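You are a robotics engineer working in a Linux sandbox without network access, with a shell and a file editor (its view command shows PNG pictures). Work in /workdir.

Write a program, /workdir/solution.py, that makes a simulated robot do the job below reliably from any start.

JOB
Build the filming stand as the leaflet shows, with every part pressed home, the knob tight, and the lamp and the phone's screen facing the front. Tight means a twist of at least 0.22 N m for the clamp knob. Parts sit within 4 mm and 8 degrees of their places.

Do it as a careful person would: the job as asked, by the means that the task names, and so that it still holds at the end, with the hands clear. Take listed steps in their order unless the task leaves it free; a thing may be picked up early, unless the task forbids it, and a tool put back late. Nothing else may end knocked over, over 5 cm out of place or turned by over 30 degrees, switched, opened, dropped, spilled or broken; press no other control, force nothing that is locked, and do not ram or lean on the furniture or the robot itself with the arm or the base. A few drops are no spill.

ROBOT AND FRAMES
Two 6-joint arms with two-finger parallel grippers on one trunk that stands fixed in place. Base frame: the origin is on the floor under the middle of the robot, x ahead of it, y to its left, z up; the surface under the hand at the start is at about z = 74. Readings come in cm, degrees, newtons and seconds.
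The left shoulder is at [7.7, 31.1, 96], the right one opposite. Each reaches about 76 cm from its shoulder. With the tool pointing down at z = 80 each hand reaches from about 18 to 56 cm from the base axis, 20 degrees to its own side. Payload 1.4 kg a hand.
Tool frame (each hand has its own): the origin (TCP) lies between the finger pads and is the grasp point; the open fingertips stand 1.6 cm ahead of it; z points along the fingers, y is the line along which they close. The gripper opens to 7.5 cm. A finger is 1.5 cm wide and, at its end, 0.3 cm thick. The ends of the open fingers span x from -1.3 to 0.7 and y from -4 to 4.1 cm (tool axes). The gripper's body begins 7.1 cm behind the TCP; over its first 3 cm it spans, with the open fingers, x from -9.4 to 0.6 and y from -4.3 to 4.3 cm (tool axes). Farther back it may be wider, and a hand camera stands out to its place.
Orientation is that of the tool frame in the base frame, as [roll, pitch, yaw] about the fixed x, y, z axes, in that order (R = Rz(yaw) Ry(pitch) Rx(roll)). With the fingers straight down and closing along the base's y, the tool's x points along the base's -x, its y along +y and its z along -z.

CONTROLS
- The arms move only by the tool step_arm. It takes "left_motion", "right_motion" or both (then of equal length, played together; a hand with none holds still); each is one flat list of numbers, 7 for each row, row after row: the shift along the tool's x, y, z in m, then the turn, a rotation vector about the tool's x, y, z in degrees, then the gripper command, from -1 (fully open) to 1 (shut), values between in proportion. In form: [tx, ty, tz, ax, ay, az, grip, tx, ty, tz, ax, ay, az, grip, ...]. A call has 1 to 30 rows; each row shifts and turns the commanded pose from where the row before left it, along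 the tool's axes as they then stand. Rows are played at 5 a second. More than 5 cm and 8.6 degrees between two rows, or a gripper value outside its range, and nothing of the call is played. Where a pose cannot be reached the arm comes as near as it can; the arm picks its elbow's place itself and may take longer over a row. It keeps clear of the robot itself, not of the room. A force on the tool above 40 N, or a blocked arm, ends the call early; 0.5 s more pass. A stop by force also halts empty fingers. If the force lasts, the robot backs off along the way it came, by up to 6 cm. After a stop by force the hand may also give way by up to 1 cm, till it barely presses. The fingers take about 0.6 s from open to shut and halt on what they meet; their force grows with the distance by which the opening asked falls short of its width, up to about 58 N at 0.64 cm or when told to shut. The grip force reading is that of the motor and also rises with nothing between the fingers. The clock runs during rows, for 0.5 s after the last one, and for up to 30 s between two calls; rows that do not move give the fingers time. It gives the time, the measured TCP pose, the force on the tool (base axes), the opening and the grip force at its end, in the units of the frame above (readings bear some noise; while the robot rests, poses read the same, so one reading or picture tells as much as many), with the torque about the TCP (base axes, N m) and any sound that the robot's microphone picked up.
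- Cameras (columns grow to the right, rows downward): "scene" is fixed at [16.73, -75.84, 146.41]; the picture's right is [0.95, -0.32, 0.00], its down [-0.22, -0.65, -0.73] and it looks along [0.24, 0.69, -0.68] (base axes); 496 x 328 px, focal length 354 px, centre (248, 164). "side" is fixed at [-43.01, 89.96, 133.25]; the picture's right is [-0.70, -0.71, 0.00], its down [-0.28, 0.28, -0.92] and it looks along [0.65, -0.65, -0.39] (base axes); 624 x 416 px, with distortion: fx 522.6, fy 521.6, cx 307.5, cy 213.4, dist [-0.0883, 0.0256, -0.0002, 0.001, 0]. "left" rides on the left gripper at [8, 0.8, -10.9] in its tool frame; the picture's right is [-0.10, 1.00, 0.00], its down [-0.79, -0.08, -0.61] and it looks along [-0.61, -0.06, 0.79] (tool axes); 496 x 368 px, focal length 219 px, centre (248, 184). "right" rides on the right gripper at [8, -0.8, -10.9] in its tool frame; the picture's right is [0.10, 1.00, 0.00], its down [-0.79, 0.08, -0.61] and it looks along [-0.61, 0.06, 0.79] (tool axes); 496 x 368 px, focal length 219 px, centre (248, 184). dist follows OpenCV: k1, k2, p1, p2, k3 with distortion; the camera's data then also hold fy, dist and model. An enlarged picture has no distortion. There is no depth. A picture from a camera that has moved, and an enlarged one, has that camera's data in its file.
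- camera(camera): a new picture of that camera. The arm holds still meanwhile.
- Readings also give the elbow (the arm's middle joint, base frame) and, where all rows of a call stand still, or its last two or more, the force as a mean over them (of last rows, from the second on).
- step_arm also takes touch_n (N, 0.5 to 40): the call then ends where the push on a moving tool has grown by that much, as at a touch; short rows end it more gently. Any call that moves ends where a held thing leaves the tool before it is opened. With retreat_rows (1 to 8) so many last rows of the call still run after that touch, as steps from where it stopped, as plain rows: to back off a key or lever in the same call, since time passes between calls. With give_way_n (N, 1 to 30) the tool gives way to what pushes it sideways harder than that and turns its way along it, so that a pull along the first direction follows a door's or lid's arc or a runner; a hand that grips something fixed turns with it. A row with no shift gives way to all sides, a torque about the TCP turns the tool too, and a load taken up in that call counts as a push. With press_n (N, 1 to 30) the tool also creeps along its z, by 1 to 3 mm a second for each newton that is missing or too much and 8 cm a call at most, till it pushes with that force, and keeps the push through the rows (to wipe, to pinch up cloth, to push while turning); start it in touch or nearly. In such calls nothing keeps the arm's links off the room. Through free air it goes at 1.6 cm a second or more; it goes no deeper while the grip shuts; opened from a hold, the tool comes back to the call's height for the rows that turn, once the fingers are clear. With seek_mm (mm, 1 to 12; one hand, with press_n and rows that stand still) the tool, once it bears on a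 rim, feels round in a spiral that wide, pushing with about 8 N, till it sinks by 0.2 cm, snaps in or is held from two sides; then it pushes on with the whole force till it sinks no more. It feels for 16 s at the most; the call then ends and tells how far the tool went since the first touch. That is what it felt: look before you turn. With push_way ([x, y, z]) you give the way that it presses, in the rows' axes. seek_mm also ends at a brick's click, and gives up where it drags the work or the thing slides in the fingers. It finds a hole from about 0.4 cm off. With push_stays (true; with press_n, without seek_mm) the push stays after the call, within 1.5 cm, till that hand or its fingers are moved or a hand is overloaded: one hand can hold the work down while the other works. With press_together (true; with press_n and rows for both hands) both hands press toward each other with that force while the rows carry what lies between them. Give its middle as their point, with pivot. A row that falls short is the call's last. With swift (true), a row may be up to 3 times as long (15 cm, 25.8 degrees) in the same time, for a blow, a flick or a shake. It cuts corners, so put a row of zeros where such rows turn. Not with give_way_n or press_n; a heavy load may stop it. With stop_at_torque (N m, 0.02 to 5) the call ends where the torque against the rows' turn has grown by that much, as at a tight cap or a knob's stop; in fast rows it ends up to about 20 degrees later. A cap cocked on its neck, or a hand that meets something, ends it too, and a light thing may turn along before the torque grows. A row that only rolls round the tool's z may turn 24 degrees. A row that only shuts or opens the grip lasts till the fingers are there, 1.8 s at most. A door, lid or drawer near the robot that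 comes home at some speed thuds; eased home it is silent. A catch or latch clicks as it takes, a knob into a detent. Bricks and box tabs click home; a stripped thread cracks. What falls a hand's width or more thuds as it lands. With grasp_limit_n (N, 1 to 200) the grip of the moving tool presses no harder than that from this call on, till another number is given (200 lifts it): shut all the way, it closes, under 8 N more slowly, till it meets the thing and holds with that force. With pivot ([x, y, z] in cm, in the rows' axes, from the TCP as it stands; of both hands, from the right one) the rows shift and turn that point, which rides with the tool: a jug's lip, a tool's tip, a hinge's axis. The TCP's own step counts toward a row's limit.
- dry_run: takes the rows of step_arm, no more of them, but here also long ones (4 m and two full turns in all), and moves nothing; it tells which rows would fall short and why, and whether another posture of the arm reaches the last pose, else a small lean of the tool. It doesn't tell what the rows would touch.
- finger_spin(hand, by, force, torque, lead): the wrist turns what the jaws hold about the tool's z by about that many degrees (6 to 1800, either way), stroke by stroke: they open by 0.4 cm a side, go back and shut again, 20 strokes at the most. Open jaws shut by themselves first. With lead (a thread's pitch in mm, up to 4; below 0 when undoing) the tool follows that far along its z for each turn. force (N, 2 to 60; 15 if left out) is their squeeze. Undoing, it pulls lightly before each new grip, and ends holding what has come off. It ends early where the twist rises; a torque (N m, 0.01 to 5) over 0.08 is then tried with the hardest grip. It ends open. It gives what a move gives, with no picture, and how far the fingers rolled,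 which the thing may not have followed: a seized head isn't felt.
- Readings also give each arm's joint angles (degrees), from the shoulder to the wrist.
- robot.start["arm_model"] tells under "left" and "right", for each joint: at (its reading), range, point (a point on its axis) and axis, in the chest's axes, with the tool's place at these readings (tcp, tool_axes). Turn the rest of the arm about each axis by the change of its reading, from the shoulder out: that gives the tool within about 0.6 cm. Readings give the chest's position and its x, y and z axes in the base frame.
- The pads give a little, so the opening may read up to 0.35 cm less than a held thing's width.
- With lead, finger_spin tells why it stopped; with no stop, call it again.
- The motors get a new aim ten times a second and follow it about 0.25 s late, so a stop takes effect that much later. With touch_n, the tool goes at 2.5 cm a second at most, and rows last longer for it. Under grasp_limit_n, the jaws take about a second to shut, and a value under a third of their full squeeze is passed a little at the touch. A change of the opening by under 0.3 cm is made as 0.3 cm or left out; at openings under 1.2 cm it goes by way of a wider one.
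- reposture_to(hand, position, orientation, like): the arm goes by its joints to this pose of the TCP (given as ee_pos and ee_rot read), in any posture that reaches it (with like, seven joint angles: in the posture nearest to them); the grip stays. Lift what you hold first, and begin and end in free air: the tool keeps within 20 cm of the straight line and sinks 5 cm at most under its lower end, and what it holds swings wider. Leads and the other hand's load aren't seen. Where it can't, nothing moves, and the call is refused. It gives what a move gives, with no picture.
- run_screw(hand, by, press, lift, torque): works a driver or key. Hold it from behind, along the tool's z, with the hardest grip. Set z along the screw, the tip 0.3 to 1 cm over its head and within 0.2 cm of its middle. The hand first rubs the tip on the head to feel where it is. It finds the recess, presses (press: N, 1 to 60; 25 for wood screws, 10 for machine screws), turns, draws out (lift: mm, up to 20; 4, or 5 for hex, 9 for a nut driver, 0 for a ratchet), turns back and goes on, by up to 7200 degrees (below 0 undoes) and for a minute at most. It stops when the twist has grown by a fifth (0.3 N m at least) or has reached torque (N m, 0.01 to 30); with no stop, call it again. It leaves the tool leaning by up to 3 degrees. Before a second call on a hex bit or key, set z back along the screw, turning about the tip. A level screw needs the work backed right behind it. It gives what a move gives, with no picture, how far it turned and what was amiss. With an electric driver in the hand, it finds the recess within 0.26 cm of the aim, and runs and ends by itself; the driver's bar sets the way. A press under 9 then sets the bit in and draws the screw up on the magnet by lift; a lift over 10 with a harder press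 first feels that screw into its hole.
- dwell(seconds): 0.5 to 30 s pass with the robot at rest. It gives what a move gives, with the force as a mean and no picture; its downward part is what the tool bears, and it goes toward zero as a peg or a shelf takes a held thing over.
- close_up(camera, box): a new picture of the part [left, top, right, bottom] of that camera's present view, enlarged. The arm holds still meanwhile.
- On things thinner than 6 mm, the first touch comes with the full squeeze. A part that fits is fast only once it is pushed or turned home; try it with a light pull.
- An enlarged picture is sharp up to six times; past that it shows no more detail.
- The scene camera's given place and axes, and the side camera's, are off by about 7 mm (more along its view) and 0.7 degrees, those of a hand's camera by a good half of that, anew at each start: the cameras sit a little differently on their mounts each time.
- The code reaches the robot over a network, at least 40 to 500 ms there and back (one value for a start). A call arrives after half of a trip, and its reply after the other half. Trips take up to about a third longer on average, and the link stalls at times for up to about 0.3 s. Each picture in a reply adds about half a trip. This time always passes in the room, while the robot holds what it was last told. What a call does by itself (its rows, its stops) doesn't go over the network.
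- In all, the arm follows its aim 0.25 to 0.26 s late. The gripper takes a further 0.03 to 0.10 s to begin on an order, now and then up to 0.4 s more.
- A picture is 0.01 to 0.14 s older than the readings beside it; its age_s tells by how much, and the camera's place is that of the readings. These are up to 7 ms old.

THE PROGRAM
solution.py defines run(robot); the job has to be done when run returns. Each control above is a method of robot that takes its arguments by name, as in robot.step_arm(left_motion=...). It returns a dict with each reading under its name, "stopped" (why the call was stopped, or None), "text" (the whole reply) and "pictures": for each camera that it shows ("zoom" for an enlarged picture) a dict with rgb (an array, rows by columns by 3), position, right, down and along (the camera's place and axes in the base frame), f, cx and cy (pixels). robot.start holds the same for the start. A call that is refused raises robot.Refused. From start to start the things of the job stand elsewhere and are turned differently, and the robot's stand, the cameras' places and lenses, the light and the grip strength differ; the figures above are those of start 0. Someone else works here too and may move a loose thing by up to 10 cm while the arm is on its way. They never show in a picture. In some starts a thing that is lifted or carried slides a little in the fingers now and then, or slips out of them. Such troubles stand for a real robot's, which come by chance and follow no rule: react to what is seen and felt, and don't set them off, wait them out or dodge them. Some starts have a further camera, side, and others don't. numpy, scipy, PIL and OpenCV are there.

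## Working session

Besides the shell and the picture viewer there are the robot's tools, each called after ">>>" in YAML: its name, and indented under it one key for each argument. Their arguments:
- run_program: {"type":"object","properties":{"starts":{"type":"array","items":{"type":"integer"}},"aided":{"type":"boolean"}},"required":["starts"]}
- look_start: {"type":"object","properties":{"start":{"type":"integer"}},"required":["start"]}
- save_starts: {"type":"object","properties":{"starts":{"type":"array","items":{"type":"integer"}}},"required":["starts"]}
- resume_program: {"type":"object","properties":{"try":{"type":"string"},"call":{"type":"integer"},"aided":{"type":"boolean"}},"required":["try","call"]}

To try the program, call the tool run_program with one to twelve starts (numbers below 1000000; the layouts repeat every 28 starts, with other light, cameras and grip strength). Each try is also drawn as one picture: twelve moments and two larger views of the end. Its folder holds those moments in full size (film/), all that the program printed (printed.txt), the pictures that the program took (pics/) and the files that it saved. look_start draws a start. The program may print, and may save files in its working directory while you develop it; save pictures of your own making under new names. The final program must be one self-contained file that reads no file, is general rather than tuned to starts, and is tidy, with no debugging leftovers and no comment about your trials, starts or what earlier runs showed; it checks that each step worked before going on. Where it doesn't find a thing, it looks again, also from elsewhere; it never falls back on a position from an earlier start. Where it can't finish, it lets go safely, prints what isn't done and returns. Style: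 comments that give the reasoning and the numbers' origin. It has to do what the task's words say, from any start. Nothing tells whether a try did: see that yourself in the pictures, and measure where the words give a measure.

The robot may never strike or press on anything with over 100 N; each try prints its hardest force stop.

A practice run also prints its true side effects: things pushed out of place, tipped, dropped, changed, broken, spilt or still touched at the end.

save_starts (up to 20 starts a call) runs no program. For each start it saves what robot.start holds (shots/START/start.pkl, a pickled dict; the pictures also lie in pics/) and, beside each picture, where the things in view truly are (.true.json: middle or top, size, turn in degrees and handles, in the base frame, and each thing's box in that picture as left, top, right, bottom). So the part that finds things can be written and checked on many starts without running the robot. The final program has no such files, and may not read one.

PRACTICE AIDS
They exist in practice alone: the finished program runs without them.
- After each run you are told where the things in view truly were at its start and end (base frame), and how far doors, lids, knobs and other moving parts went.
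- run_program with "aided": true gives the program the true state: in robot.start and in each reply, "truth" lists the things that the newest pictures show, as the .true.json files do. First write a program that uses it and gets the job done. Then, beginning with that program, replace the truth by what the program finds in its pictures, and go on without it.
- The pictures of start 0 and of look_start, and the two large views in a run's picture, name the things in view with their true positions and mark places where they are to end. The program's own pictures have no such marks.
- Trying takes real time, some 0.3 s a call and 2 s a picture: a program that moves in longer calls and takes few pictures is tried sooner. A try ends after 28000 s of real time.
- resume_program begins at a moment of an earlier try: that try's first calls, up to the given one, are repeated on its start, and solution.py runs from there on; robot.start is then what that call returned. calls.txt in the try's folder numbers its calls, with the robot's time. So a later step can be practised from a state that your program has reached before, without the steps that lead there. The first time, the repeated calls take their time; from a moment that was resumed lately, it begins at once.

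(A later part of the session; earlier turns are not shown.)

```bash
cd /workdir; cat src/i_search.py
```

```text
from h_plan import *

# --------------------------------------------------------------------------------------
# Finding things wherever and however they lie. Poses are guessed by laying a model edge on
# an edge in a picture, judged by edges and colours in all views, and the best are fitted.
# --------------------------------------------------------------------------------------
# Hue and its half-width, least and most saturation, least and most brightness, with the bench top as
# grey of brightness 1. The ranges hold nine tenths of what each colour shows in light, shade and glare.
COLOURS = {"black": (0, 180, 0, 0.3, 0, 0.68), "dark": (0, 180, 0, 0.15, 0.15, 0.83), "mat": (0, 180, 0, 0.12, 0.7, 1.2),
           "metal": (0, 180, 0, 0.3, 0.5, 9), "light": (0, 180, 0, 0.28, 0.35, 9), "white": (0, 180, 0, 0.14, 1.15, 9),
           "red": (2, 7, 0.3, 1, 0.25, 9), "orange": (24, 4, 0.62, 1, 0.3, 9), "yellow": (40, 4, 0.5, 1, 0.35, 9),
           "blue": (221, 12, 0.3, 1, 0.25, 9), "purple": (290, 45, 0.18, 1, 0.2, 9), "wood": (30, 5, 0.3, 0.58, 0.35, 9),
           "hole": (0, 180, 0.2, 1, 0, 0.9), "led": (0, 180, 0, 0.55, 1.0, 9), "phone": (0, 180, 0, 1, 0, 1.1),
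           "pale": (0, 180, 0, 1, 0.92, 9), "amber": (38, 14, 0.26, 1, 0.5, 9), "bench": (0, 180, 0, 0.3, 0.65, 1.6)}
SUPPORTS = (WORK_BOARD, PHONE_BLOCK, PHONE_IN_BLOCK, PARTS_BLOCK, BASE)  # flat things that others may lie on
# The holes in which parts stand: 2.2 cm deep for the column, 1.4 for a peg, 1.7 for the phone.
PEG_HOLES = [(PHONE_BLOCK, shift(1.8, 0, 0.8) @ turn(Z, 90)), (PARTS_BLOCK, shift(3, 0, 0.8)), (PARTS_BLOCK, shift(-3, -6, 0.8))]
PHONE_SLOT, SLOT_PLAY = shift(-2, 0, 0.45) @ turn(Z, 90), spread(0.04, 0.1, 0.02, 0.1, 1, 0.3)
HOLES = {COLUMN: [(PARTS_BLOCK, shift(-3, 7))], PHONE: [(PHONE_BLOCK, PHONE_SLOT)],
         CRADLE: PEG_HOLES, LAMP: PEG_HOLES, MICROPHONE: PEG_HOLES}
# Things whose front and back have one outline: colours that only one of the two has, with the share of it that each
# covers, and points on it. The lamp's panel is pale; in a shade that hides this, its diodes still show amber.
SIDED = {PHONE: ({"purple": 1.0}, np.array([(x, 0.45, z) for x in range(-6, 7, 2) for z in (3.5, 5, 6)])),
         LAMP: ({"pale": 1.0, "amber": 0.3}, np.array([(x, -1.0, z) for x in np.linspace(-2.2, 2.2, 15) for z in np.linspace(3, 5.6, 9)]))}
DIRECTIONS = np.array([(math.sqrt(1 - z * z) * math.cos(2.4 * k), math.sqrt(1 - z * z) * math.sin(2.4 * k), z)
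                       for k, z in enumerate(np.linspace(-0.992, 0.992, 128))])


def introduce(bench, kind, T, cov):
    """A newly known thing. The phone comes with its block, in whose slot it stands."""
    thing = Thing(kind, bench.room, T, cov)
    bench.things += [thing, Thing(PHONE, thing, PHONE_SLOT, SLOT_PLAY)] if kind is PHONE_BLOCK else [thing]
    return thing


def likeness(hsv, ranges):
    """1 within a colour's ranges, falling to 0 outside."""
    hue, half, least_s, most_s, least_v, most_v = np.moveaxis(np.asarray(ranges, np.float32), -1, 0)
    off = np.abs((hsv[..., 0] * np.float32(1.5) - hue + 180) % 360 - 180)
    s, v = hsv[..., 1] / np.float32(250), hsv[..., 2] / np.float32(80)
    excess = np.max([(off - half) / 5, (least_s - s) / 0.1, (s - most_s) / 0.1, (least_v - v) / 0.2, (v - most_v) / 0.2], 0)
    return np.clip(1 - excess, 0, 1)


class Looks:
    """For each direction from which a kind is seen: some points on its edges, on its faces and just outside it."""

    def __init__(self, kind):
        shape, rows = kind.shape, []
        points, normals, colours = surface(shape.solids, shape.reach / 7)
        inner = np.minimum(cKDTree(shape.point).query(points)[0] / 0.25, 1) ** 2
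        ranges = np.array([COLOURS[colour] for colour in colours])
        for direction in DIRECTIONS:
            eye = shape.middle + 9000 * direction
            edge, along, out, _ = shape.outline(eye, 1 + len(shape.point) // 400)
            halo = edge + 0.9 * out
            halo = halo[~shape.hides(halo - 50 * direction, eye) & out.any(1)]
            i = np.linspace(0, len(edge) - 1, 56).astype(int)
            area = (0.01 + inner) * np.maximum(normals @ direction, 0) * ~shape.hides(points + 0.02 * normals, eye)
            j = np.searchsorted(np.cumsum(area), (np.arange(24) + 0.5) / 24 * area.sum())
            rows.append((edge[i], along[i], np.r_[points[j], halo[np.linspace(0, len(halo) - 1, 16).astype(int)]],
                         np.r_[ranges[j], [COLOURS["bench"]] * 16]))
        self.edges, self.along, self.faces, self.ranges = (np.array(column, np.float32) for column in zip(*rows))
        self.keys = [c for c in sorted(set(colours)) if np.mean(colours == c) > 0.15 and c != "phone"]


looks = functools.lru_cache(None)(Looks)


class Clues:
    """A view's edges and colours, and the part of it that the robot and the known things account for."""

    def __init__(self, view, bench):
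        self.view = view
        image = view.smooth(0.8)
        gx, gy = (cv2.Sobel(image, cv2.CV_32F, *order, scale=0.25) for order in ((1, 0), (0, 1)))
        size = np.hypot(gx, gy)
        gx, gy = (np.take_along_axis(g, size.argmax(2)[..., None], 2)[..., 0] for g in (gx, gy))
        floor = 2.5 * np.percentile(size.max(2), 35) + 0.04 * image.mean(2)
        edges = cv2.Canny(np.int16(100 * gx / floor), np.int16(100 * gy / floor), 60, 110, L2gradient=True) > 0
        # The direction of an edge is averaged over some pixels, as twice its angle.
        doubled = cv2.GaussianBlur(np.dstack([gx * gx - gy * gy, 2 * gx * gy]), (0, 0), 1.5)
        angle = (np.arctan2(doubled[..., 1], doubled[..., 0]) / 2 + math.pi / 2) % math.pi
        self.pixels, self.angles = np.argwhere(edges)[:, ::-1], angle[edges]
        # nearness[k]: pixels to the next edge that runs within 17 degrees of k eighths of a half turn.
        self.nearness = np.array([np.minimum(cv2.distanceTransform(
            np.uint8(~(edges & (np.abs((angle * 8 / math.pi - k + 4) % 8 - 4) < 0.75))), cv2.DIST_L2, 3), 255)
            for k in range(8)], np.uint8)
        self.explain(bench.standing())
        grid = np.mgrid[:view.size[0]:6, :view.size[1]:6].reshape(2, -1).T
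        ground = view.ground(grid, BOARD)
        grid = grid[bench.on_table(ground) & self.bare[grid[:, 1], grid[:, 0]] & ~TRUNK.hides(ground, view.camera[:3, 3])]
        # Colours are taken against the bench top's grey. That is a little above the median, for most parts are darker.
        # A view that shows little of the bench goes by the camera's last one.
        if len(grid) > 1000 or view.name not in bench.greys:
            bench.greys[view.name] = np.percentile(image[grid[:, 1], grid[:, 0]] if len(grid) > 20 else image.reshape(-1, 3), 60, axis=0)
        self.hsv = np.uint8(np.minimum(cv2.cvtColor(image / bench.greys[view.name], cv2.COLOR_RGB2HSV) * (1 / 1.5, 250, 80), 255))

    def explain(self, things):
        view = self.view
        view.camera = view.eye.T
        known, filled = np.zeros((2, *view.size[::-1]), np.uint8)

        def fill(mask, shape, T):
            for solid in shape.solids:
                points = apply(T, solid.corners)
                if apply(inv(view.camera), points)[:, 2].min() < 1:
                    points = np.linspace(points[:, None], points, 12).reshape(-1, 3)
                    points = points[apply(inv(view.camera), points)[:, 2] > 0.5]
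                if len(points):
                    cv2.fillConvexPoly(mask, cv2.convexHull(np.int32(view.project(points).round())), 1)

        for shape, T in view.covers:
            fill(known, shape, view.camera @ T)
        for centre, radius in view.balls:
            depth = apply(inv(view.camera), centre)[2]
            if depth > radius:
                cv2.circle(known, np.int32(view.project(centre)).tolist(), int(view.f * radius / depth), 1, -1)
        for thing in things:
            if thing.kind is not WORK_BOARD:
                fill(filled if thing.kind in SUPPORTS else known, thing.kind.body, thing.T)
            if thing.kind in SUPPORTS:
                points, along, _, _ = thing.kind.shape.outline(apply(inv(thing.T), view.camera[:3, 3]), 2)
                ends = apply(thing.T, points[:, None] + along[:, None] * thing.kind.shape.step * np.array([[-1], [1]]))
                cv2.polylines(known, np.int32(view.project(ends).round()), False, 1)
        self.open = cv2.dilate(known, np.ones((5, 5), np.uint8)) == 0
        self.open[[0, -1]] = self.open[:, [0, -1]] = False
        self.bare = self.open & (filled == 0)

    def at(self, pixels):
        pixels = np.clip(np.rint(pixels), 0, self.view.size - 1).astype(int)
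        return pixels[..., 1], pixels[..., 0]

    def judge(self, kind, poses, tolerance):
        """For each pose: the matched and the open share of its edges, of its faces and of its surroundings."""
        view, look = self.view, looks(kind)
        T = (inv(view.camera) @ poses).astype(np.float32)
        middle = apply(T, kind.shape.middle[None])[:, 0]
        seen = np.argmin(np.einsum("nij,ni->nj", T[:, :3, :3], middle) @ DIRECTIONS.T, 1)
        points, along, faces = apply(T, look.edges[seen]), look.along[seen] @ np.swapaxes(T[:, :3, :3], 1, 2), apply(T, look.faces[seen])
        depth = np.maximum(points[..., 2:], 1)
        flat = points[..., :2] / depth
        run = along[..., :2] - flat * along[..., 2:]
        at = self.at(flat * view.f + view.centre)
        off = self.nearness[(np.rint(np.arctan2(run[..., 1], run[..., 0]) * (8 / math.pi)).astype(int) % 8, *at)]
        edges, edges_open = np.exp(-0.5 * (off / (1 + tolerance * view.f / depth[..., 0])) ** 2), self.open[at]
        at = self.at(faces[..., :2] / np.maximum(faces[..., 2:], 1) * view.f + view.centre)
        colours = likeness(self.hsv[at], look.ranges[seen])
        terms = (edges, edges_open), (colours[:, :24], self.open[at][:, :24]), (colours[:, 24:], self.bare[at][:, 24:])
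        return np.array([[(value * counts).mean(1), counts.mean(1)] for value, counts in terms])

    def guess(self, kind, bench, level):
        """Poses in which one of the kind's level edges lies on an open edge beside one of its colours."""
        view, look = self.view, looks(kind)
        if kind is LEAFLET:
            # It is full of edges; but it stands behind the board and faces the robot.
            return np.array([bench.board.T @ shift(x, y) @ turn(Z, yaw) @ kind.rests[0]
                             for x, y, yaw in RANDOM.uniform((-25, 24, -15), (25, 44, 15), (2500, 3))])
        seeds = np.flatnonzero(self.open[self.at(self.pixels)] & bench.on_table(view.ground(self.pixels, BOARD + 1)))
        across = np.c_[-np.sin(self.angles[seeds]), np.cos(self.angles[seeds])]
        beside = self.hsv[self.at(self.pixels[seeds] + np.multiply.outer((-3, 3), across))]
        seeds = seeds[np.max([likeness(beside, COLOURS[key]) for key in look.keys], (0, 1), initial=0) > 0.7]
        if len(seeds) < 15:
            return np.zeros((0, 4, 4))
        seeds = RANDOM.choice(seeds, min(6 * len(seeds), 12000 if kind.shape.reach > 20 else 3500))
        pixels, angles = self.pixels[seeds], self.angles[seeds]
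        # The first rest is the most common one. Now and then a small thing leans on another.
        poses = np.array(kind.rests)[RANDOM.integers(len(kind.rests), size=len(seeds)) * (RANDOM.random(len(seeds)) < 0.7)]
        leans = RANDOM.uniform(-0.6, 0.6, len(seeds)) * (RANDOM.random(len(seeds)) < 0.25) * (kind.shape.reach < 8.5)
        poses[:, :3] = rotations(leans[:, None] * np.eye(3)[RANDOM.integers(2, size=len(seeds))]) @ poses[:, :3]
        poses[:, 2, 3] -= apply(poses, kind.body.corners)[..., 2].min(1)
        side = RANDOM.choice(np.flatnonzero(DIRECTIONS[:, 2] > 0.5), len(seeds))
        seen = np.argmax(np.einsum("nij,ni->nj", poses[:, :3, :3], DIRECTIONS[side]) @ DIRECTIONS.T, 1)
        along = look.along[seen] @ np.swapaxes(poses[:, :3, :3], 1, 2)
        rows, which = np.arange(len(seeds)), (RANDOM.random(along.shape[:2]) * (np.abs(along[..., 2]) < 0.3)).argmax(1)
        point, along = apply(poses, look.edges[seen, which][:, None])[:, 0], along[rows, which]
        height = level(view.ground(pixels, BOARD + point[:, 2])) + point[:, 2]
        spot = view.ground(pixels, height)
        run = view.ground(pixels + np.c_[np.cos(angles), np.sin(angles)], height) - spot
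        yaw = np.arctan2(run[:, 1], run[:, 0]) - np.arctan2(along[:, 1], along[:, 0]) + math.pi * RANDOM.integers(2, size=len(seeds))
        motion = np.tile(np.eye(4), (len(seeds), 1, 1))
        motion[:, :3, :3] = rotations(np.outer(yaw, Z))
        motion[:, :3, 3] = spot - apply(motion, point[:, None])[:, 0]
        return motion @ poses


class Search:
    """A search for things in some views. askew: by how many degrees their camera may still be out."""

    def __init__(self, bench, views, tumbled=False, askew=0.0):
        self.bench, self.tumbled, self.askew, self.clues = bench, tumbled, askew, [Clues(view, bench) for view in views]
        self._map_heights()

    def _map_heights(self):
        """Heights of what a thing may lie on, on a grid of 0.25 cm; each is shrunk by one cell."""
        self.heights = np.full((480, 720), TABLE, np.float32)
        solids = [apply(t.T, solid.corners) for t in self.bench.standing() if t.kind is not LEAFLET for solid in t.kind.body.solids]
        for corners in sorted(solids, key=lambda corners: corners[:, 2].max()):
            # Nothing lies on what is as narrow and tall as the stand or the phone.
            if corners[:, 2].max() < BOARD + 4:
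                cv2.fillConvexPoly(self.heights, cv2.convexHull(np.int32(4 * corners[:, [1, 0]] + (360.5, 0.5))), corners[:, 2].max())
        self.heights = cv2.erode(self.heights, np.ones((3, 3), np.uint8))

    def level(self, points):
        cells = np.clip(np.rint(4 * points[..., :2] + (0, 360)), 0, (479, 719)).astype(int)
        return self.heights[cells[..., 0], cells[..., 1]]

    def dropped(self, kind, poses):
        probes = apply(poses, kind.probes[:120])
        poses = poses.copy()
        poses[:, 2, 3] += (self.level(probes) - probes[..., 2]).max(1)
        return poses

    def odds(self, kind, poses):
        """Unless it has fallen, a thing needs more evidence for lying otherwise than steadily or standing in a hole."""
        return np.where((np.abs(poses[:, 2, 2] - kind.rests[0][2, 2]) < 0.5) | (poses[:, 2, 2] > 0.9) | self.tumbled, 1, 0.7)

    def matches(self, kind, poses, tolerance, clues=None):
        """For each pose: how well its edges match, and how well its colours do. What no view shows matches poorly."""
        sums = np.tile(np.array([[[0.06], [0.3]], [[0.06], [0.3]], [[0.06], [0.1]]]), len(poses))
        middles = apply(poses, kind.shape.middle[None])[:, 0]
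        for clue in clues or self.clues:
            view = clue.view
            margin = kind.shape.reach * view.f / np.linalg.norm(middles - view.camera[:3, 3], axis=1)
            near = np.flatnonzero(view.holds(view.project(middles), -0.7 * margin[:, None]))
            if len(near):
                sums[..., near] += clue.judge(kind, poses[near], tolerance)
        edges, colours, halo = sums[:, 0] / sums[:, 1]
        return edges, (0.2 + 0.8 * colours) * (0.3 + 0.7 * halo)

    def judge(self, kind, poses, tolerance, clues=None):
        return np.prod(self.matches(kind, poses, tolerance, clues), 0) * self.odds(kind, poses)

    def unlike(self, kind, poses, scores, count):
        """The best few poses that differ from each other."""
        order, chosen = np.argsort(-scores), []
        marks = kind.shape.middle + 0.6 * np.diag(kind.shape.high - kind.shape.middle)
        places = apply(poses[order], marks)
        while len(order) and len(chosen) < count:
            chosen.append(order[0])
            twins = apply(poses[order[0]] @ kind.symmetries, marks)
            far = np.linalg.norm(places[:, None] - twins, axis=-1).max(2).min(1) > 0.4 + 0.15 * kind.shape.reach
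            order, places = order[far], places[far]
        return poses[chosen]

    def flattened(self, kind, T):
        """A pose laid flat in the nearest of the kind's ways to rest, and the angle that this takes."""
        ups = (np.array(kind.rests)[:, None] @ kind.symmetries)[..., 2, :3].reshape(-1, 3) @ T[:3, :3].T
        flat = about(apply(T, kind.shape.middle), swing(ups[ups[:, 2].argmax()], Z)) @ T
        return self.dropped(kind, flat[None])[0], apart(T, flat)[1]

    def refine(self, kind, poses, lean):
        """Let each pose creep toward a better match, leaning too if it may."""
        reach, middle = kind.shape.reach, kind.shape.middle
        for scale in (1.0, 0.8, 0.6, 0.4, 0.25):
            step = scale * (0.25 + 0.04 * reach)
            trials = np.repeat(poses, 40, 0)
            noise = RANDOM.normal(size=(len(trials), 5)) * (RANDOM.random((len(trials), 5)) < 0.6)
            noise[::40] = 0
            centres = apply(trials, middle[None])[:, 0] + step * noise[:, :3] * (1, 1, 0)
            tilt = 0.15 * scale * lean
            trials[:, :3, :3] = rotations(noise[:, [3, 4, 2]] * (tilt, tilt, step / reach)) @ trials[:, :3, :3]
            trials[:, :3, 3] = centres - trials[:, :3, :3] @ middle
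            trials = self.dropped(kind, trials)
            scores = self.judge(kind, trials, 0.6 * step).reshape(-1, 40)
            poses = trials.reshape(-1, 40, 4, 4)[np.arange(len(poses)), scores.argmax(1)]
        return poses, scores.max(1)

    def showing(self, kind, T, share=0.25):
        """The views that hold a good part of a thing at a pose, the sharpest first."""
        views = [(clue.view, clue.view.share(kind, T)) for clue in self.clues]
        views.sort(key=lambda pair: -pair[1] ** 2 * pair[0].f / norm(pair[0].camera[:3, 3] - T[:3, 3]))
        return [view for view, part in views if part > share]

    def best(self, kind, *hints):
        """The likeliest pose of one more thing of this kind, as a fit with a score; hints are tried as well."""
        self._map_heights()
        kind = PHONE_IN_BLOCK if kind is PHONE_BLOCK else kind
        tolerance, guesses = 0.15 + 0.03 * kind.shape.reach, []
        for clue in self.clues:
            clue.explain(self.bench.standing())
            # The phone can only stand in its slot, unless it has fallen.
            poses = clue.guess(kind, self.bench, self.level) if kind is not PHONE or self.tumbled else ()
            if len(poses):
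                guesses += list(poses[np.argsort(-self.judge(kind, poses, tolerance, [clue]))[:150]])
        poses = [block.T @ hole @ turn(Z, angle) for holder, hole in HOLES.get(kind, []) for block in self.bench.all(holder)
                 for angle in range(0, 90 if kind is PHONE else 360 // kind.turns, 90)]
        if poses:
            poses = list(self.unlike(kind, np.array(poses), self.judge(kind, np.array(poses), tolerance), 2))
        results = [self.weigh(kind, T, 1) for T in poses + list(hints)]
        if guesses:
            guesses, leans = self.dropped(kind, np.array(guesses)), kind not in SUPPORTS and kind is not LEAFLET
            guesses = self.unlike(kind, guesses, self.judge(kind, guesses, tolerance), 12)
            for lean in range(1 + leans):
                leaders = self.unlike(kind, *self.refine(kind, guesses, lean), 2)
                # A thing turned end for end or on its back has much the same outline, so these are tried too.
                flips = [about(kind.shape.middle, turn(axis, 180)) for axis in (X, Y, Z)]
                flips = [T for T in leaders[0] @ np.array(flips)
                         if kind is not LEAFLET and max(rest[2, :3] @ T[2, :3] for rest in kind.rests) > 0.8]
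                for T in self.unlike(kind, *self.refine(kind, np.array([*leaders, *flips]), lean), 3):
                    results.append(self.weigh(kind, T, 4 if lean else 0.7))
                    # Leaning takes more evidence where nothing known props the thing up.
                    flat, angle = self.flattened(kind, results[-1].T)
                    laid = self.dropped(kind, results[-1].T[None])[0]
                    if lean and apply(laid, kind.shape.middle)[2] > apply(flat, kind.shape.middle)[2] - 0.05:
                        results[-1].score *= 0.72
        best = max(results, key=lambda result: result.score, default=Fit(None, None, None, 0, 0))
        # It is clear how the thing lies unless another way to lie at that place fits nearly as well.
        rivals = [r.score for r in results if norm(np.ptp(apply(np.array([r.T, best.T]), kind.shape.middle[None]), axis=0)) < 3
                  and min(apart(r.T, best.T @ S)[1] for S in kind.symmetries) > 25]
        best.clear = best.score > 1.25 * max(rivals, default=0) and (kind not in SIDED or self.facing(kind, best.T) > 0.08)
        return best

    def weigh(self, kind, T, lean):
        """Fit a pose, which may lean by some degrees, and score it. Each view may be 1 mm out, so each has its own say."""
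        views, items, hiders = self.showing(kind, T, 0.1)[:5], [(kind.shape, np.eye(4))], self.bench.hiders()
        if kind in SIDED and self.facing(kind, T) < 0:
            T = T @ turn(Z, 180)
        play = 0.2 + 0.02 * kind.shape.reach
        cov = spread(play, play, play, lean + self.askew, lean + self.askew, 3)
        # To a camera that is askew, a thing on the table is nearer or further than it seems.
        sight = math.radians(self.askew) * (T[:3, 3] - self.clues[0].view.camera[:3, 3])
        cov[:3, :3] += np.outer(sight, sight)
        result = fit(views, items, T, cov, hiders)
        singles = [fit([view], items, result.T, spread(0.1, 0.1, 0.1, 0.4, 0.4, 0.4), hiders, rounds=2) for view in views]
        support = sum(f.support * f.count for f in singles) / (10 + sum(f.count for f in singles))
        result.witness = max(zip(views, singles), key=lambda pair: pair[1].support * min(pair[1].count, 120), default=[None])[0]
        # Colour has already picked the candidates; between them, edges tell best.
        (edges,), (look,) = self.matches(kind, result.T[None], 0.1)
        result.score = support * edges ** 2 * math.sqrt(look) * self.odds(kind, result.T[None])[0]
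        return result

    def facing(self, kind, T):
        """Above 0 if the views show the telling colours on the face that should have them rather than on the other."""
        colours, face = SIDED[kind]
        evidence, hiders = 0.0, self.bench.hiders(*self.bench.all(kind))
        for clue, side in itertools.product(self.clues, (1, -1)):
            points, outward = apply(T, face * (1, side, 1)), side * np.sign(face[0, 1]) * T[:3, 1]
            squarely = max(0, outward @ unit(clue.view.camera[:3, 3] - points.mean(0)) - 0.15)
            seen, hsv = clue.view.unhidden(points, hiders), clue.hsv[clue.at(clue.view.project(points))]
            shown = sum(np.mean(seen * likeness(hsv, COLOURS[colour])) / share for colour, share in colours.items())
            evidence += side * squarely * (min(shown, seen.mean()) - 0.45 * seen.mean())
        return evidence

    def admit(self, views):
        """Take in more views, and let the known things in them correct their cameras."""
        for view in views:
            view.camera = view.eye.T
            self.clues.append(Clues(view, self.bench))
            self.check(view)

    def check(self, view):
        for thing in sorted(self.bench.standing(), key=lambda t: -t.shape.reach):
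            if thing.kind is WORK_BOARD or thing.sure and view.share(thing.kind, thing.T) > 0.25:
                self.bench.observe(view, thing, least=0.45)

    def collect(self, kinds, least):
        """Seek things of these kinds; returns the kinds that were not found.

        The large ones come first, for parts lie on them, and the leaflet has pictures of parts. Then
        the best fit is always believed first, so that no weak one covers another thing.
        """
        missing = []
        for large in (True, False):
            wanted, fits = [kind for kind in kinds if (kind in SUPPORTS or kind is LEAFLET) == large], {}
            while wanted:
                for kind in wanted:
                    fits[kind] = fits.get(kind) or self.best(kind)
                kind = max(wanted, key=lambda k: fits[k].score)
                if fits[kind].score < least:
                    break
                wanted.remove(kind)
                thing = self.adopt(kind, fits.pop(kind))
                fits = {k: f for k, f in fits.items()
                        if not f.score or thing.kind.body.distance(apply(inv(thing.T) @ f.T, k.probes)).min() > 0.3}
            missing += wanted
        return missing

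    def settled(self, kind, T):
        """A fitted pose laid on what is under it, flat if it nearly is, and how far that may be out."""
        laid, angle = self.flattened(kind, T)
        flat = kind in SUPPORTS or angle < 3.5
        if not flat:
            laid = self.dropped(kind, T[None])[0]
        if kind in SUPPORTS:
            return laid, spread(2, 2, 0.03, 0.1, 0.1, 3)
        # What would have to be lifted far for that stands in a hole.
        if laid[2, 3] > T[2, 3] + 0.9:
            return T, spread(2, 2, 0.3, 5, 5, 5)
        return laid, spread(2, 2, 0.1, 2, 2, 5) if flat else spread(2, 2, 0.1 + 0.03 * kind.shape.reach, 5, 5, 5)

    def adopt(self, kind, result, thing=None):
        """Believe a fit: tie the thing to the camera that bears it out best, then let the other views check it."""
        bench, views = self.bench, self.showing(kind, result.T)
        T, cov = self.settled(kind, result.T)
        if thing is None:
            thing = introduce(bench, kind, T, cov)
        thing.reset(bench.room, T, cov)
        thing.sure = result.clear and result.score > (0.28 if kind in SUPPORTS else 0.38)
        if result.witness:
            H = thing.jacobian(T[:3, 3]) - result.witness.eye.jacobian(T[:3, 3])
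            bench.belief.update(H, inv(result.cov), inv(result.cov) @ between(T, result.T), spread(0.06, 0.06, 0.1, 0.5, 0.5, 0.4))
        for view in views[:5]:
            if view is not result.witness:
                bench.observe(view, thing)
        return thing


def find_board(clue):
    """The board's edges are faint, but all round them its grey is bluer and darker than the table's beige."""
    view, along = clue.view, (np.arange(14) + 0.5) / 7 - 1
    rims = [[(42 * a, s * (17.5 + out), 0) for a in along] for out in (-1.2, 1.2) for s in (1, -1)]
    ends = [[(s * (42 + out), 17.5 * a, 0) for a in along] for out in (-1.2, 1.2) for s in (1, -1)]
    pairs = np.concatenate([np.reshape(rims, (2, -1, 3)), np.reshape(ends, (2, -1, 3))], 1)
    # A plan of the table in cells of 0.5 cm, from x = -20 and y = -90.
    pixels = view.project(np.dstack([*np.mgrid[-20:110:0.5, -90:90:0.5], np.full((260, 360), BOARD - 0.3)]))
    plan = np.log(view.sample(pixels, 1.0) + 5)
    blue, light = plan[..., 2] - plan[..., 0], np.where(clue.open[clue.at(pixels)], plan[..., 1], np.nan)
    x, y = (np.ravel(cells)[:, None] for cells in np.mgrid[90:180, 110:250])
    best = 0.0, None
    for yaw in np.arange(-110, -69.9, 1.25):
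        inside, outside = ((x + dx, y + dy) for dx, dy, _ in np.rint(2 * apply(turn(Z, yaw), pairs)).astype(int).transpose(0, 2, 1))
        bluer, darker = blue[inside] - blue[outside], light[outside] - light[inside]
        score = ((bluer > 0.05) & (bluer < 0.3) & (darker > 0.03) & (darker < 0.45)).mean(1)
        near = score > score.max() - 0.03
        if score.max() > best[0]:
            best = score.max(), shift(np.median(x[near]) / 2 - 20, np.median(y[near]) / 2 - 90, TABLE) @ turn(Z, yaw)
    return best
```

```bash
cd /workdir; cat src/j_scout.py; cat src/e_belief.py
```

```text
from i_search import *

# --------------------------------------------------------------------------------------
# Where to look: over the whole table at first, then closely at each thing before it is taken.
# --------------------------------------------------------------------------------------
LANDMARKS = [PARTS_BLOCK, PHONE_BLOCK, BASE, LONG_ARM, MEDIUM_ARM, SHORT_ARM]
SMALL_PARTS = [KNOB, SLEEVE, SLEEVE, SLEEVE, WINDSCREEN, REMOTE, LAMP, CRADLE, COLUMN, MICROPHONE]
BULKY = (PARTS_BLOCK, PHONE_BLOCK, PHONE)
CREEP = spread(0.8, 0.8, 0, 0, 0, 1.5)  # how far the board may be dragged along
FAINT = 0.12  # true fits score 0.2 to 0.6, chance ones seldom over 0.15
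# Points in the board's frame at which the hands' cameras are aimed; each sees some 15 cm round its point.
STATIONS = [(-35, 11), (-33, -11), (-11, -11), (-11, 11), (11, 11), (11, -11), (33, -11), (35, 11)]


def patch_of_table(T, wide, deep):
    return apply(T, [(x * wide / 2, y * deep / 2, z) for x in (-1, 1) for y in (-1, 1) for z in (0, 3)])


class Scout:
    def __init__(self, bench):
        self.bench = bench

    def scene_tiles(self):
        """Enlarged pictures of the board and the table round it, from the fixed camera."""
        return [self.bench.picture("scene", patch_of_table(self.bench.board.T @ shift(x, y), 36, 25))
                for x in (-36, 0, 36) for y in (-11, 14)]

    def hand_views(self, points, avoid=(), margin=16):
        bench, views = self.bench, []
        for point in points:
            try:
                arm = bench.go_look(point, 38, avoid)
                views.append(bench.keep(bench.picture(arm.side, point[None], margin)))
            except Trouble as trouble:
                print(f"Leaving out a view: {trouble}.")
        return views

    def stations(self, further=1.0):
        return apply(self.bench.board.T, [(further * x, further * y, 0) for x, y in STATIONS])

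    def locate_board(self):
        bench = self.bench
        for name in sorted(bench.eyes.keys() - SIDES):
            search = Search(bench, [bench.picture(name)])
            share, T = find_board(search.clues[0])
            if share > 0.3:
                result = fit([search.clues[0].view], [(WORK_BOARD.shape, np.eye(4))], T, spread(0.8, 0.8, 0.2, 0.3, 0.3, 1))
                return search.adopt(WORK_BOARD, result)
        raise Trouble("the work board is not to be seen")

    def survey(self):
        bench = self.bench
        bench.things = []
        # Until the things are known, the arms keep above the tallest, a column standing in its block.
        tallest = BOARD - TABLE + 16.1
        bench.unseen = [(Shape(box(70, 160, 0, tallest, "black"), None), shift(52, 0, TABLE))]
        for arm in bench.arms.values():
            bench.calibrate_eye(arm)
            bench.park(arm)
        board = self.locate_board()
        leaflet_zone = Shape(box(120, 20, 0, 27, "black", (0, 38)), None), board.T
        bench.unseen = [(Shape(box(120, 44, 0, tallest, "black", (0, 8)), None), board.T), leaflet_zone]
        views = self.scene_tiles()
        if bench.picture("scene").unhidden(self.stations(), []).mean() < 0.8:
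            # A parked arm is in the camera's way; stretched forward, it hides another part of the board.
            arm = bench.arms["left" if bench.eyes["scene"].T[1, 3] > 0 else "right"]
            bench.stretch(arm)
            views += self.scene_tiles()
        self.clear_up(*self.take_stock(views, self.hand_views(self.stations())))
        bench.unseen = [] if bench.all(LEAFLET) else [leaflet_zone]
        for thing in bench.things:
            if thing is not board and bench.loose(thing):
                bench.lay(thing)

    def calibrate(self, groups):
        """Correct the cameras and the arms' readings by the large things, which all lie flat on the board.

        Each group of views is searched by itself. Sightings that agree are of one thing and tie their
        cameras together; one that agrees with no other, as a wrong one would, stays by itself.
        """
        bench, sightings, marks = self.bench, [], []
        for views in groups:
            search = Search(bench, views, askew=2.5 * (views[0].name in SIDES))
            for kind in LANDMARKS:
                result = search.best(kind)
                for view in search.showing(kind, result.T)[:1] if result.score > 0.19 else ():
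                    sightings.append((result, kind, view, inv(view.camera) @ result.T))
        for result, kind, view, seen in sorted(sightings, key=lambda sighting: -sighting[0].score):
            T = view.eye.T @ seen
            # From so far, a thing's range and lean are much less sure than its place in the picture.
            floor, sight = spread(0.08, 0.08, 0.08, 1.5, 1.5, 0.6), T[:3, 3] - view.eye.T[:3, 3]
            floor[:3, :3] += (0.015 * norm(sight) / min(norm(sight), 110)) ** 2 * np.outer(sight, sight)
            flat = shift(*T[:2, 3], BOARD) @ turn(Z, heading(T[:, 0]))
            marks.append(Thing(kind, bench.room, flat, spread(5, 5, 0.05, 0.2, 0.2, 10)))
            for mark in marks:
                H, off = mark.jacobian(T[:3, 3]) - view.eye.jacobian(T[:3, 3]), between(mark.T, T)
                if mark.kind is kind and off @ inv(bench.belief.covariance(H) + result.cov + floor) @ off < 22:
                    bench.belief.update(H, inv(result.cov), inv(result.cov) @ off, floor)
                    mark.sure |= result.score > 0.3
                    break
        # A view that has shown nothing by itself may do so now that it is known what to look for, and where.
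        for (view,), mark in itertools.product(groups[1:], marks):
            if mark.sure and all(view is not sighting[2] for sighting in sightings) and view.share(mark.kind, mark.T) > 0.4:
                bench.observe(view, mark, least=0.6)

    def take_stock(self, far_views, near_views):
        """Find what these views show. Returns the search and the kinds that are missing."""
        self.calibrate([far_views] + [[view] for view in near_views])
        search = Search(self.bench, far_views + near_views)
        missing = search.collect(LANDMARKS, 0.2)
        for view in near_views:
            search.check(view)
        return search, search.collect(missing + [LEAFLET] + SMALL_PARTS, FAINT)

    def clear_up(self, search, missing):
        """Take closer views of what is in doubt, and wider ones while something is missing; then seek both anew."""
        bench, dropped = self.bench, []
        for further in (1.3, 0.6, 1.0):
            doubtful = [t for t in bench.things if not t.sure and t.kind not in (WORK_BOARD, LEAFLET, PHONE)]
            lacking = set(missing) - {LEAFLET}
            if not lacking and (further == 1.0 or not doubtful):
                break
            for point, margin in [(t.middle, t.shape.reach + 5) for t in doubtful] + [(p, 16) for p in self.stations(further) if lacking]:
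                eyes = [clue.view.camera[:3, 3] for clue in search.clues if clue.view.holds(clue.view.project(point), 40)]
                search.admit(self.hand_views([point], eyes[-2:], margin))
            dropped += [t for t in bench.things if t in doubtful or t.parent in doubtful]
            bench.things = [t for t in bench.things if t not in dropped]
            missing = search.collect(missing + [t.kind for t in doubtful], FAINT)
        # An earlier doubtful fit is better than none, if its place is still free.
        for thing in dropped:
            others = [(shape, T) for shape, T in bench.hiders() if all(shape is not kind.body for kind in SUPPORTS)]
            if thing.kind in missing and bench.gaps(thing.middle[None, None], np.zeros(1), others, False)[0] > 0.5:
                missing.remove(thing.kind)
                bench.things += [t for t in dropped if t is thing or t.parent is thing]

    def look_for(self, thing, views, doubted=()):
        """Seek a thing in some views and believe a fair fit; the doubted things are not taken as known."""
        bench, known = self.bench, self.bench.things
        bench.things = [t for t in known if t is not thing and t not in doubted and not bench.rides_on(t, thing)]
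        try:
            search = Search(bench, views, thing.tumbled)
            result = search.best(thing.kind, thing.T)
            if result.score > FAINT:
                search.adopt(thing.kind, result, thing)
                bench.lay(thing)
        finally:
            bench.things = known
        return result

    def follow_board(self):
        """The board is loose, and may have crept along with the base. Its ends show that best, with what stands on them."""
        bench, board = self.bench, self.bench.board
        for name, x in itertools.product(bench.eyes.keys() - SIDES, (-27, 27)):
            bench.observe(bench.picture(name, patch_of_table(board.T @ shift(x), 34, 39)), board, CREEP)

    def look_round(self, arm, thing):
        """See the large things near a thing from the same place, since the hand has to pass them closely."""
        bench = self.bench
        near = [t for t in bench.things if t.kind in BULKY and t is not thing and bench.loose(t) and norm(t.middle - thing.middle) < 20]
        view = bench.picture(arm.side) if near else None
        for other in near:
            bench.observe(view, other, CREEP, least=0.5)

    def confirm(self, thing):
        """Look at a thing from near, and from further sides while it is not clear how it lies."""
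        bench, kind, views = self.bench, thing.kind, []
        while len(views) < 3:
            arm = bench.go_look(thing.middle, 21 + kind.shape.reach / 2, [view.camera[:3, 3] for view in views])
            views.append(bench.keep(bench.picture(arm.side, thing.corners, 4)))
            bench.observe(views[-1], thing, NUDGE if len(views) == 1 else None, least=0.5)
            result = self.look_for(thing, views)
            if result.score > 0.25 and result.clear or result.score < FAINT and len(views) > 1:
                break
        self.look_round(arm, thing)
        return result.score > FAINT

    def seek(self, thing):
        """Find a thing that is not where it was thought to be: nearby at first, then anywhere, then from other sides."""
        bench, here, eyes = self.bench, np.r_[thing.middle[:2], BOARD], []
        for points in ([here], self.stations(), self.stations(1.3)):
            views = self.hand_views(points, eyes)
            eyes += [view.camera[:3, 3] for view in views]
            for arm in bench.arms.values():
                bench.park(arm)
            views += self.scene_tiles() if len(points) > 1 else [bench.picture("scene", patch_of_table(shift(*here), 28, 28))]
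            # What has only been seen from afar may be this very thing, taken for another.
            doubted = [t for t in bench.things if not (t.checked or t.sure) and t.kind in SMALL_PARTS and t.kind is not thing.kind]
            for others in ([], doubted)[:1 + bool(doubted)]:
                if self.look_for(thing, views, others).score > FAINT and self.confirm(thing):
                    return True
        return False

    def face_phone(self, phone):
        """The phone mirrors what is round it, so its block tells best where it is. What is left is which way it faces."""
        bench, block, views, facing = self.bench, phone.parent, [], 0.0
        self.inspect(block)
        while len(views) < 4 and abs(facing) < 0.15:
            arm = bench.go_look(phone.middle, 26, [phone.middle + Z] + [view.camera[:3, 3] for view in views])
            views.append(bench.keep(bench.picture(arm.side, np.vstack([phone.corners, block.corners]), 3)))
            bench.observe(views[-1], block)
            facing = Search(bench, views).facing(PHONE, phone.T)
        phone.reset(block, phone.local @ turn(Z, 180 * (facing < 0)), SLOT_PLAY)

    def inspect(self, thing):
        """Make sure of where and how a loose thing lies."""
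        if not thing.checked and thing.parent in self.bench.all(PHONE_BLOCK):
            self.face_phone(thing)
        elif not (thing.checked or self.confirm(thing) or self.seek(thing)):
            raise Trouble(f"the {thing.name} is nowhere to be seen")
        thing.checked, thing.tumbled = True, False

    def missing(self, kind):
        """Seek a thing that has not been seen at all."""
        bench, known, sought = self.bench, list(self.bench.things), PHONE_BLOCK if kind is PHONE else kind
        thing = introduce(bench, sought, bench.board.T @ sought.rests[0], spread(2, 2, 2, 5, 5, 5))
        try:
            thing.checked = self.seek(thing)
        finally:
            bench.things = bench.things if thing.checked else known
        if not thing.checked:
            raise Trouble(f"no {kind.name} is to be seen")
        return bench.all(kind)[-1]
from d_parts import *

# --------------------------------------------------------------------------------------
# What is known, and how well. The arms read some degrees off and the cameras sit askew, so
# one Kalman filter holds their errors together with the places of all things. Each picture
# then corrects whichever of them is most in doubt.
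# --------------------------------------------------------------------------------------
class Belief:
    def __init__(self):
        self.x, self.P = np.zeros(0), np.zeros((0, 0))

    def add(self, cov):
        """New variables; returns their slot."""
        slot = slice(len(self.x), len(self.x) + len(cov))
        self.x, self.P = np.pad(self.x, (0, len(cov))), np.pad(self.P, (0, len(cov)))
        self.P[slot, slot] = cov
        return slot

    def zeros(self):
        return np.zeros((6, len(self.x)))

    def covariance(self, H):
        return H @ self.P @ H.T

    def define(self, slot, H, noise):
        """Let a slot's error be H times the present errors, plus some noise."""
        shared, own = H @ self.P, self.covariance(H) + noise
        self.x[slot], self.P[slot], self.P[:, slot] = 0, shared, shared.T
        self.P[slot, slot] = own

    def fade(self, slot, keep, cov):
        """Let a slot forget part of its value and tend back to its first covariance."""
        self.x[slot] *= keep
        self.P[slot] *= keep
        self.P[:, slot] *= keep
        self.P[slot, slot] += (1 - keep ** 2) * cov

    def update(self, H, information, evidence, floor):
        """Take in a measurement of H x in information form; it is never trusted beyond the floor."""
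        gain = self.P @ H.T @ inv(np.eye(len(H)) + information @ (self.covariance(H) + floor))
        self.x += gain @ evidence
        self.P -= gain @ information @ H @ self.P
        self.P = (self.P + self.P.T) / 2


def turned(T):
    """Carries a twist from a frame's own axes to its parent's."""
    return np.kron(np.eye(2), T[:3, :3])


def in_axes(T, cov):
    """A covariance given in a frame's own axes, in those of its parent."""
    return turned(T) @ cov @ turned(T).T


class Room:
    """The parent of all frames that ride on nothing."""

    def __init__(self):
        self.belief, self.T = Belief(), np.eye(4)

    def jacobian(self, point):
        return self.belief.zeros()


class Frame:
    """A pose in a parent frame, known but for a small twist."""

    def __init__(self, parent, local, cov):
        self.belief, self.parent, self.anchor = parent.belief, parent, local
        self.slot = self.belief.add(cov)

    @property
    def local(self):
        return nudge(self.anchor, self.belief.x[self.slot])

    @property
    def T(self):
        return self.parent.T @ self.local

    def jacobian(self, point):
        """The twist about a point in the room that each of the filter's variables gives this frame."""
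        H = self.parent.jacobian(point)
        H[:, self.slot] += lever(point - self.T[:3, 3]) @ turned(self.parent.T)
        return H

    def reset(self, parent, local, cov):
        """Start anew from a pose in a parent frame."""
        self.parent, self.anchor = parent, local
        self.belief.define(self.slot, self.belief.zeros(), cov)

    def hand_to(self, parent):
        """Ride on another frame from now on, from the same pose and with the same doubts."""
        T = self.T
        H = turned(parent.T).T @ (self.jacobian(T[:3, 3]) - parent.jacobian(T[:3, 3]))
        self.belief.define(self.slot, H, 0)
        self.parent, self.anchor = parent, inv(parent.T) @ T

    def loosen(self, cov):
        """It may have moved in its parent frame by this much."""
        self.belief.P[self.slot, self.slot] += cov


class Thing(Frame):
    def __init__(self, kind, parent, local, cov):
        super().__init__(parent, local, cov)
        self.kind, self.name, self.squashed = kind, kind.name, None
        self.sure = False     # a search has left no doubt of what it is and how it lies
        self.checked = False  # seen from near since it last may have moved
        self.tumbled = False  # it has fallen, and may lie any way up

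    @property
    def shape(self):
        return self.squashed if self.squashed and not isinstance(self.parent, (Room, Thing)) else self.kind.shape

    @property
    def middle(self):
        return apply(self.T, self.kind.shape.middle)

    @property
    def corners(self):
        return apply(self.T, self.kind.body.corners)
```

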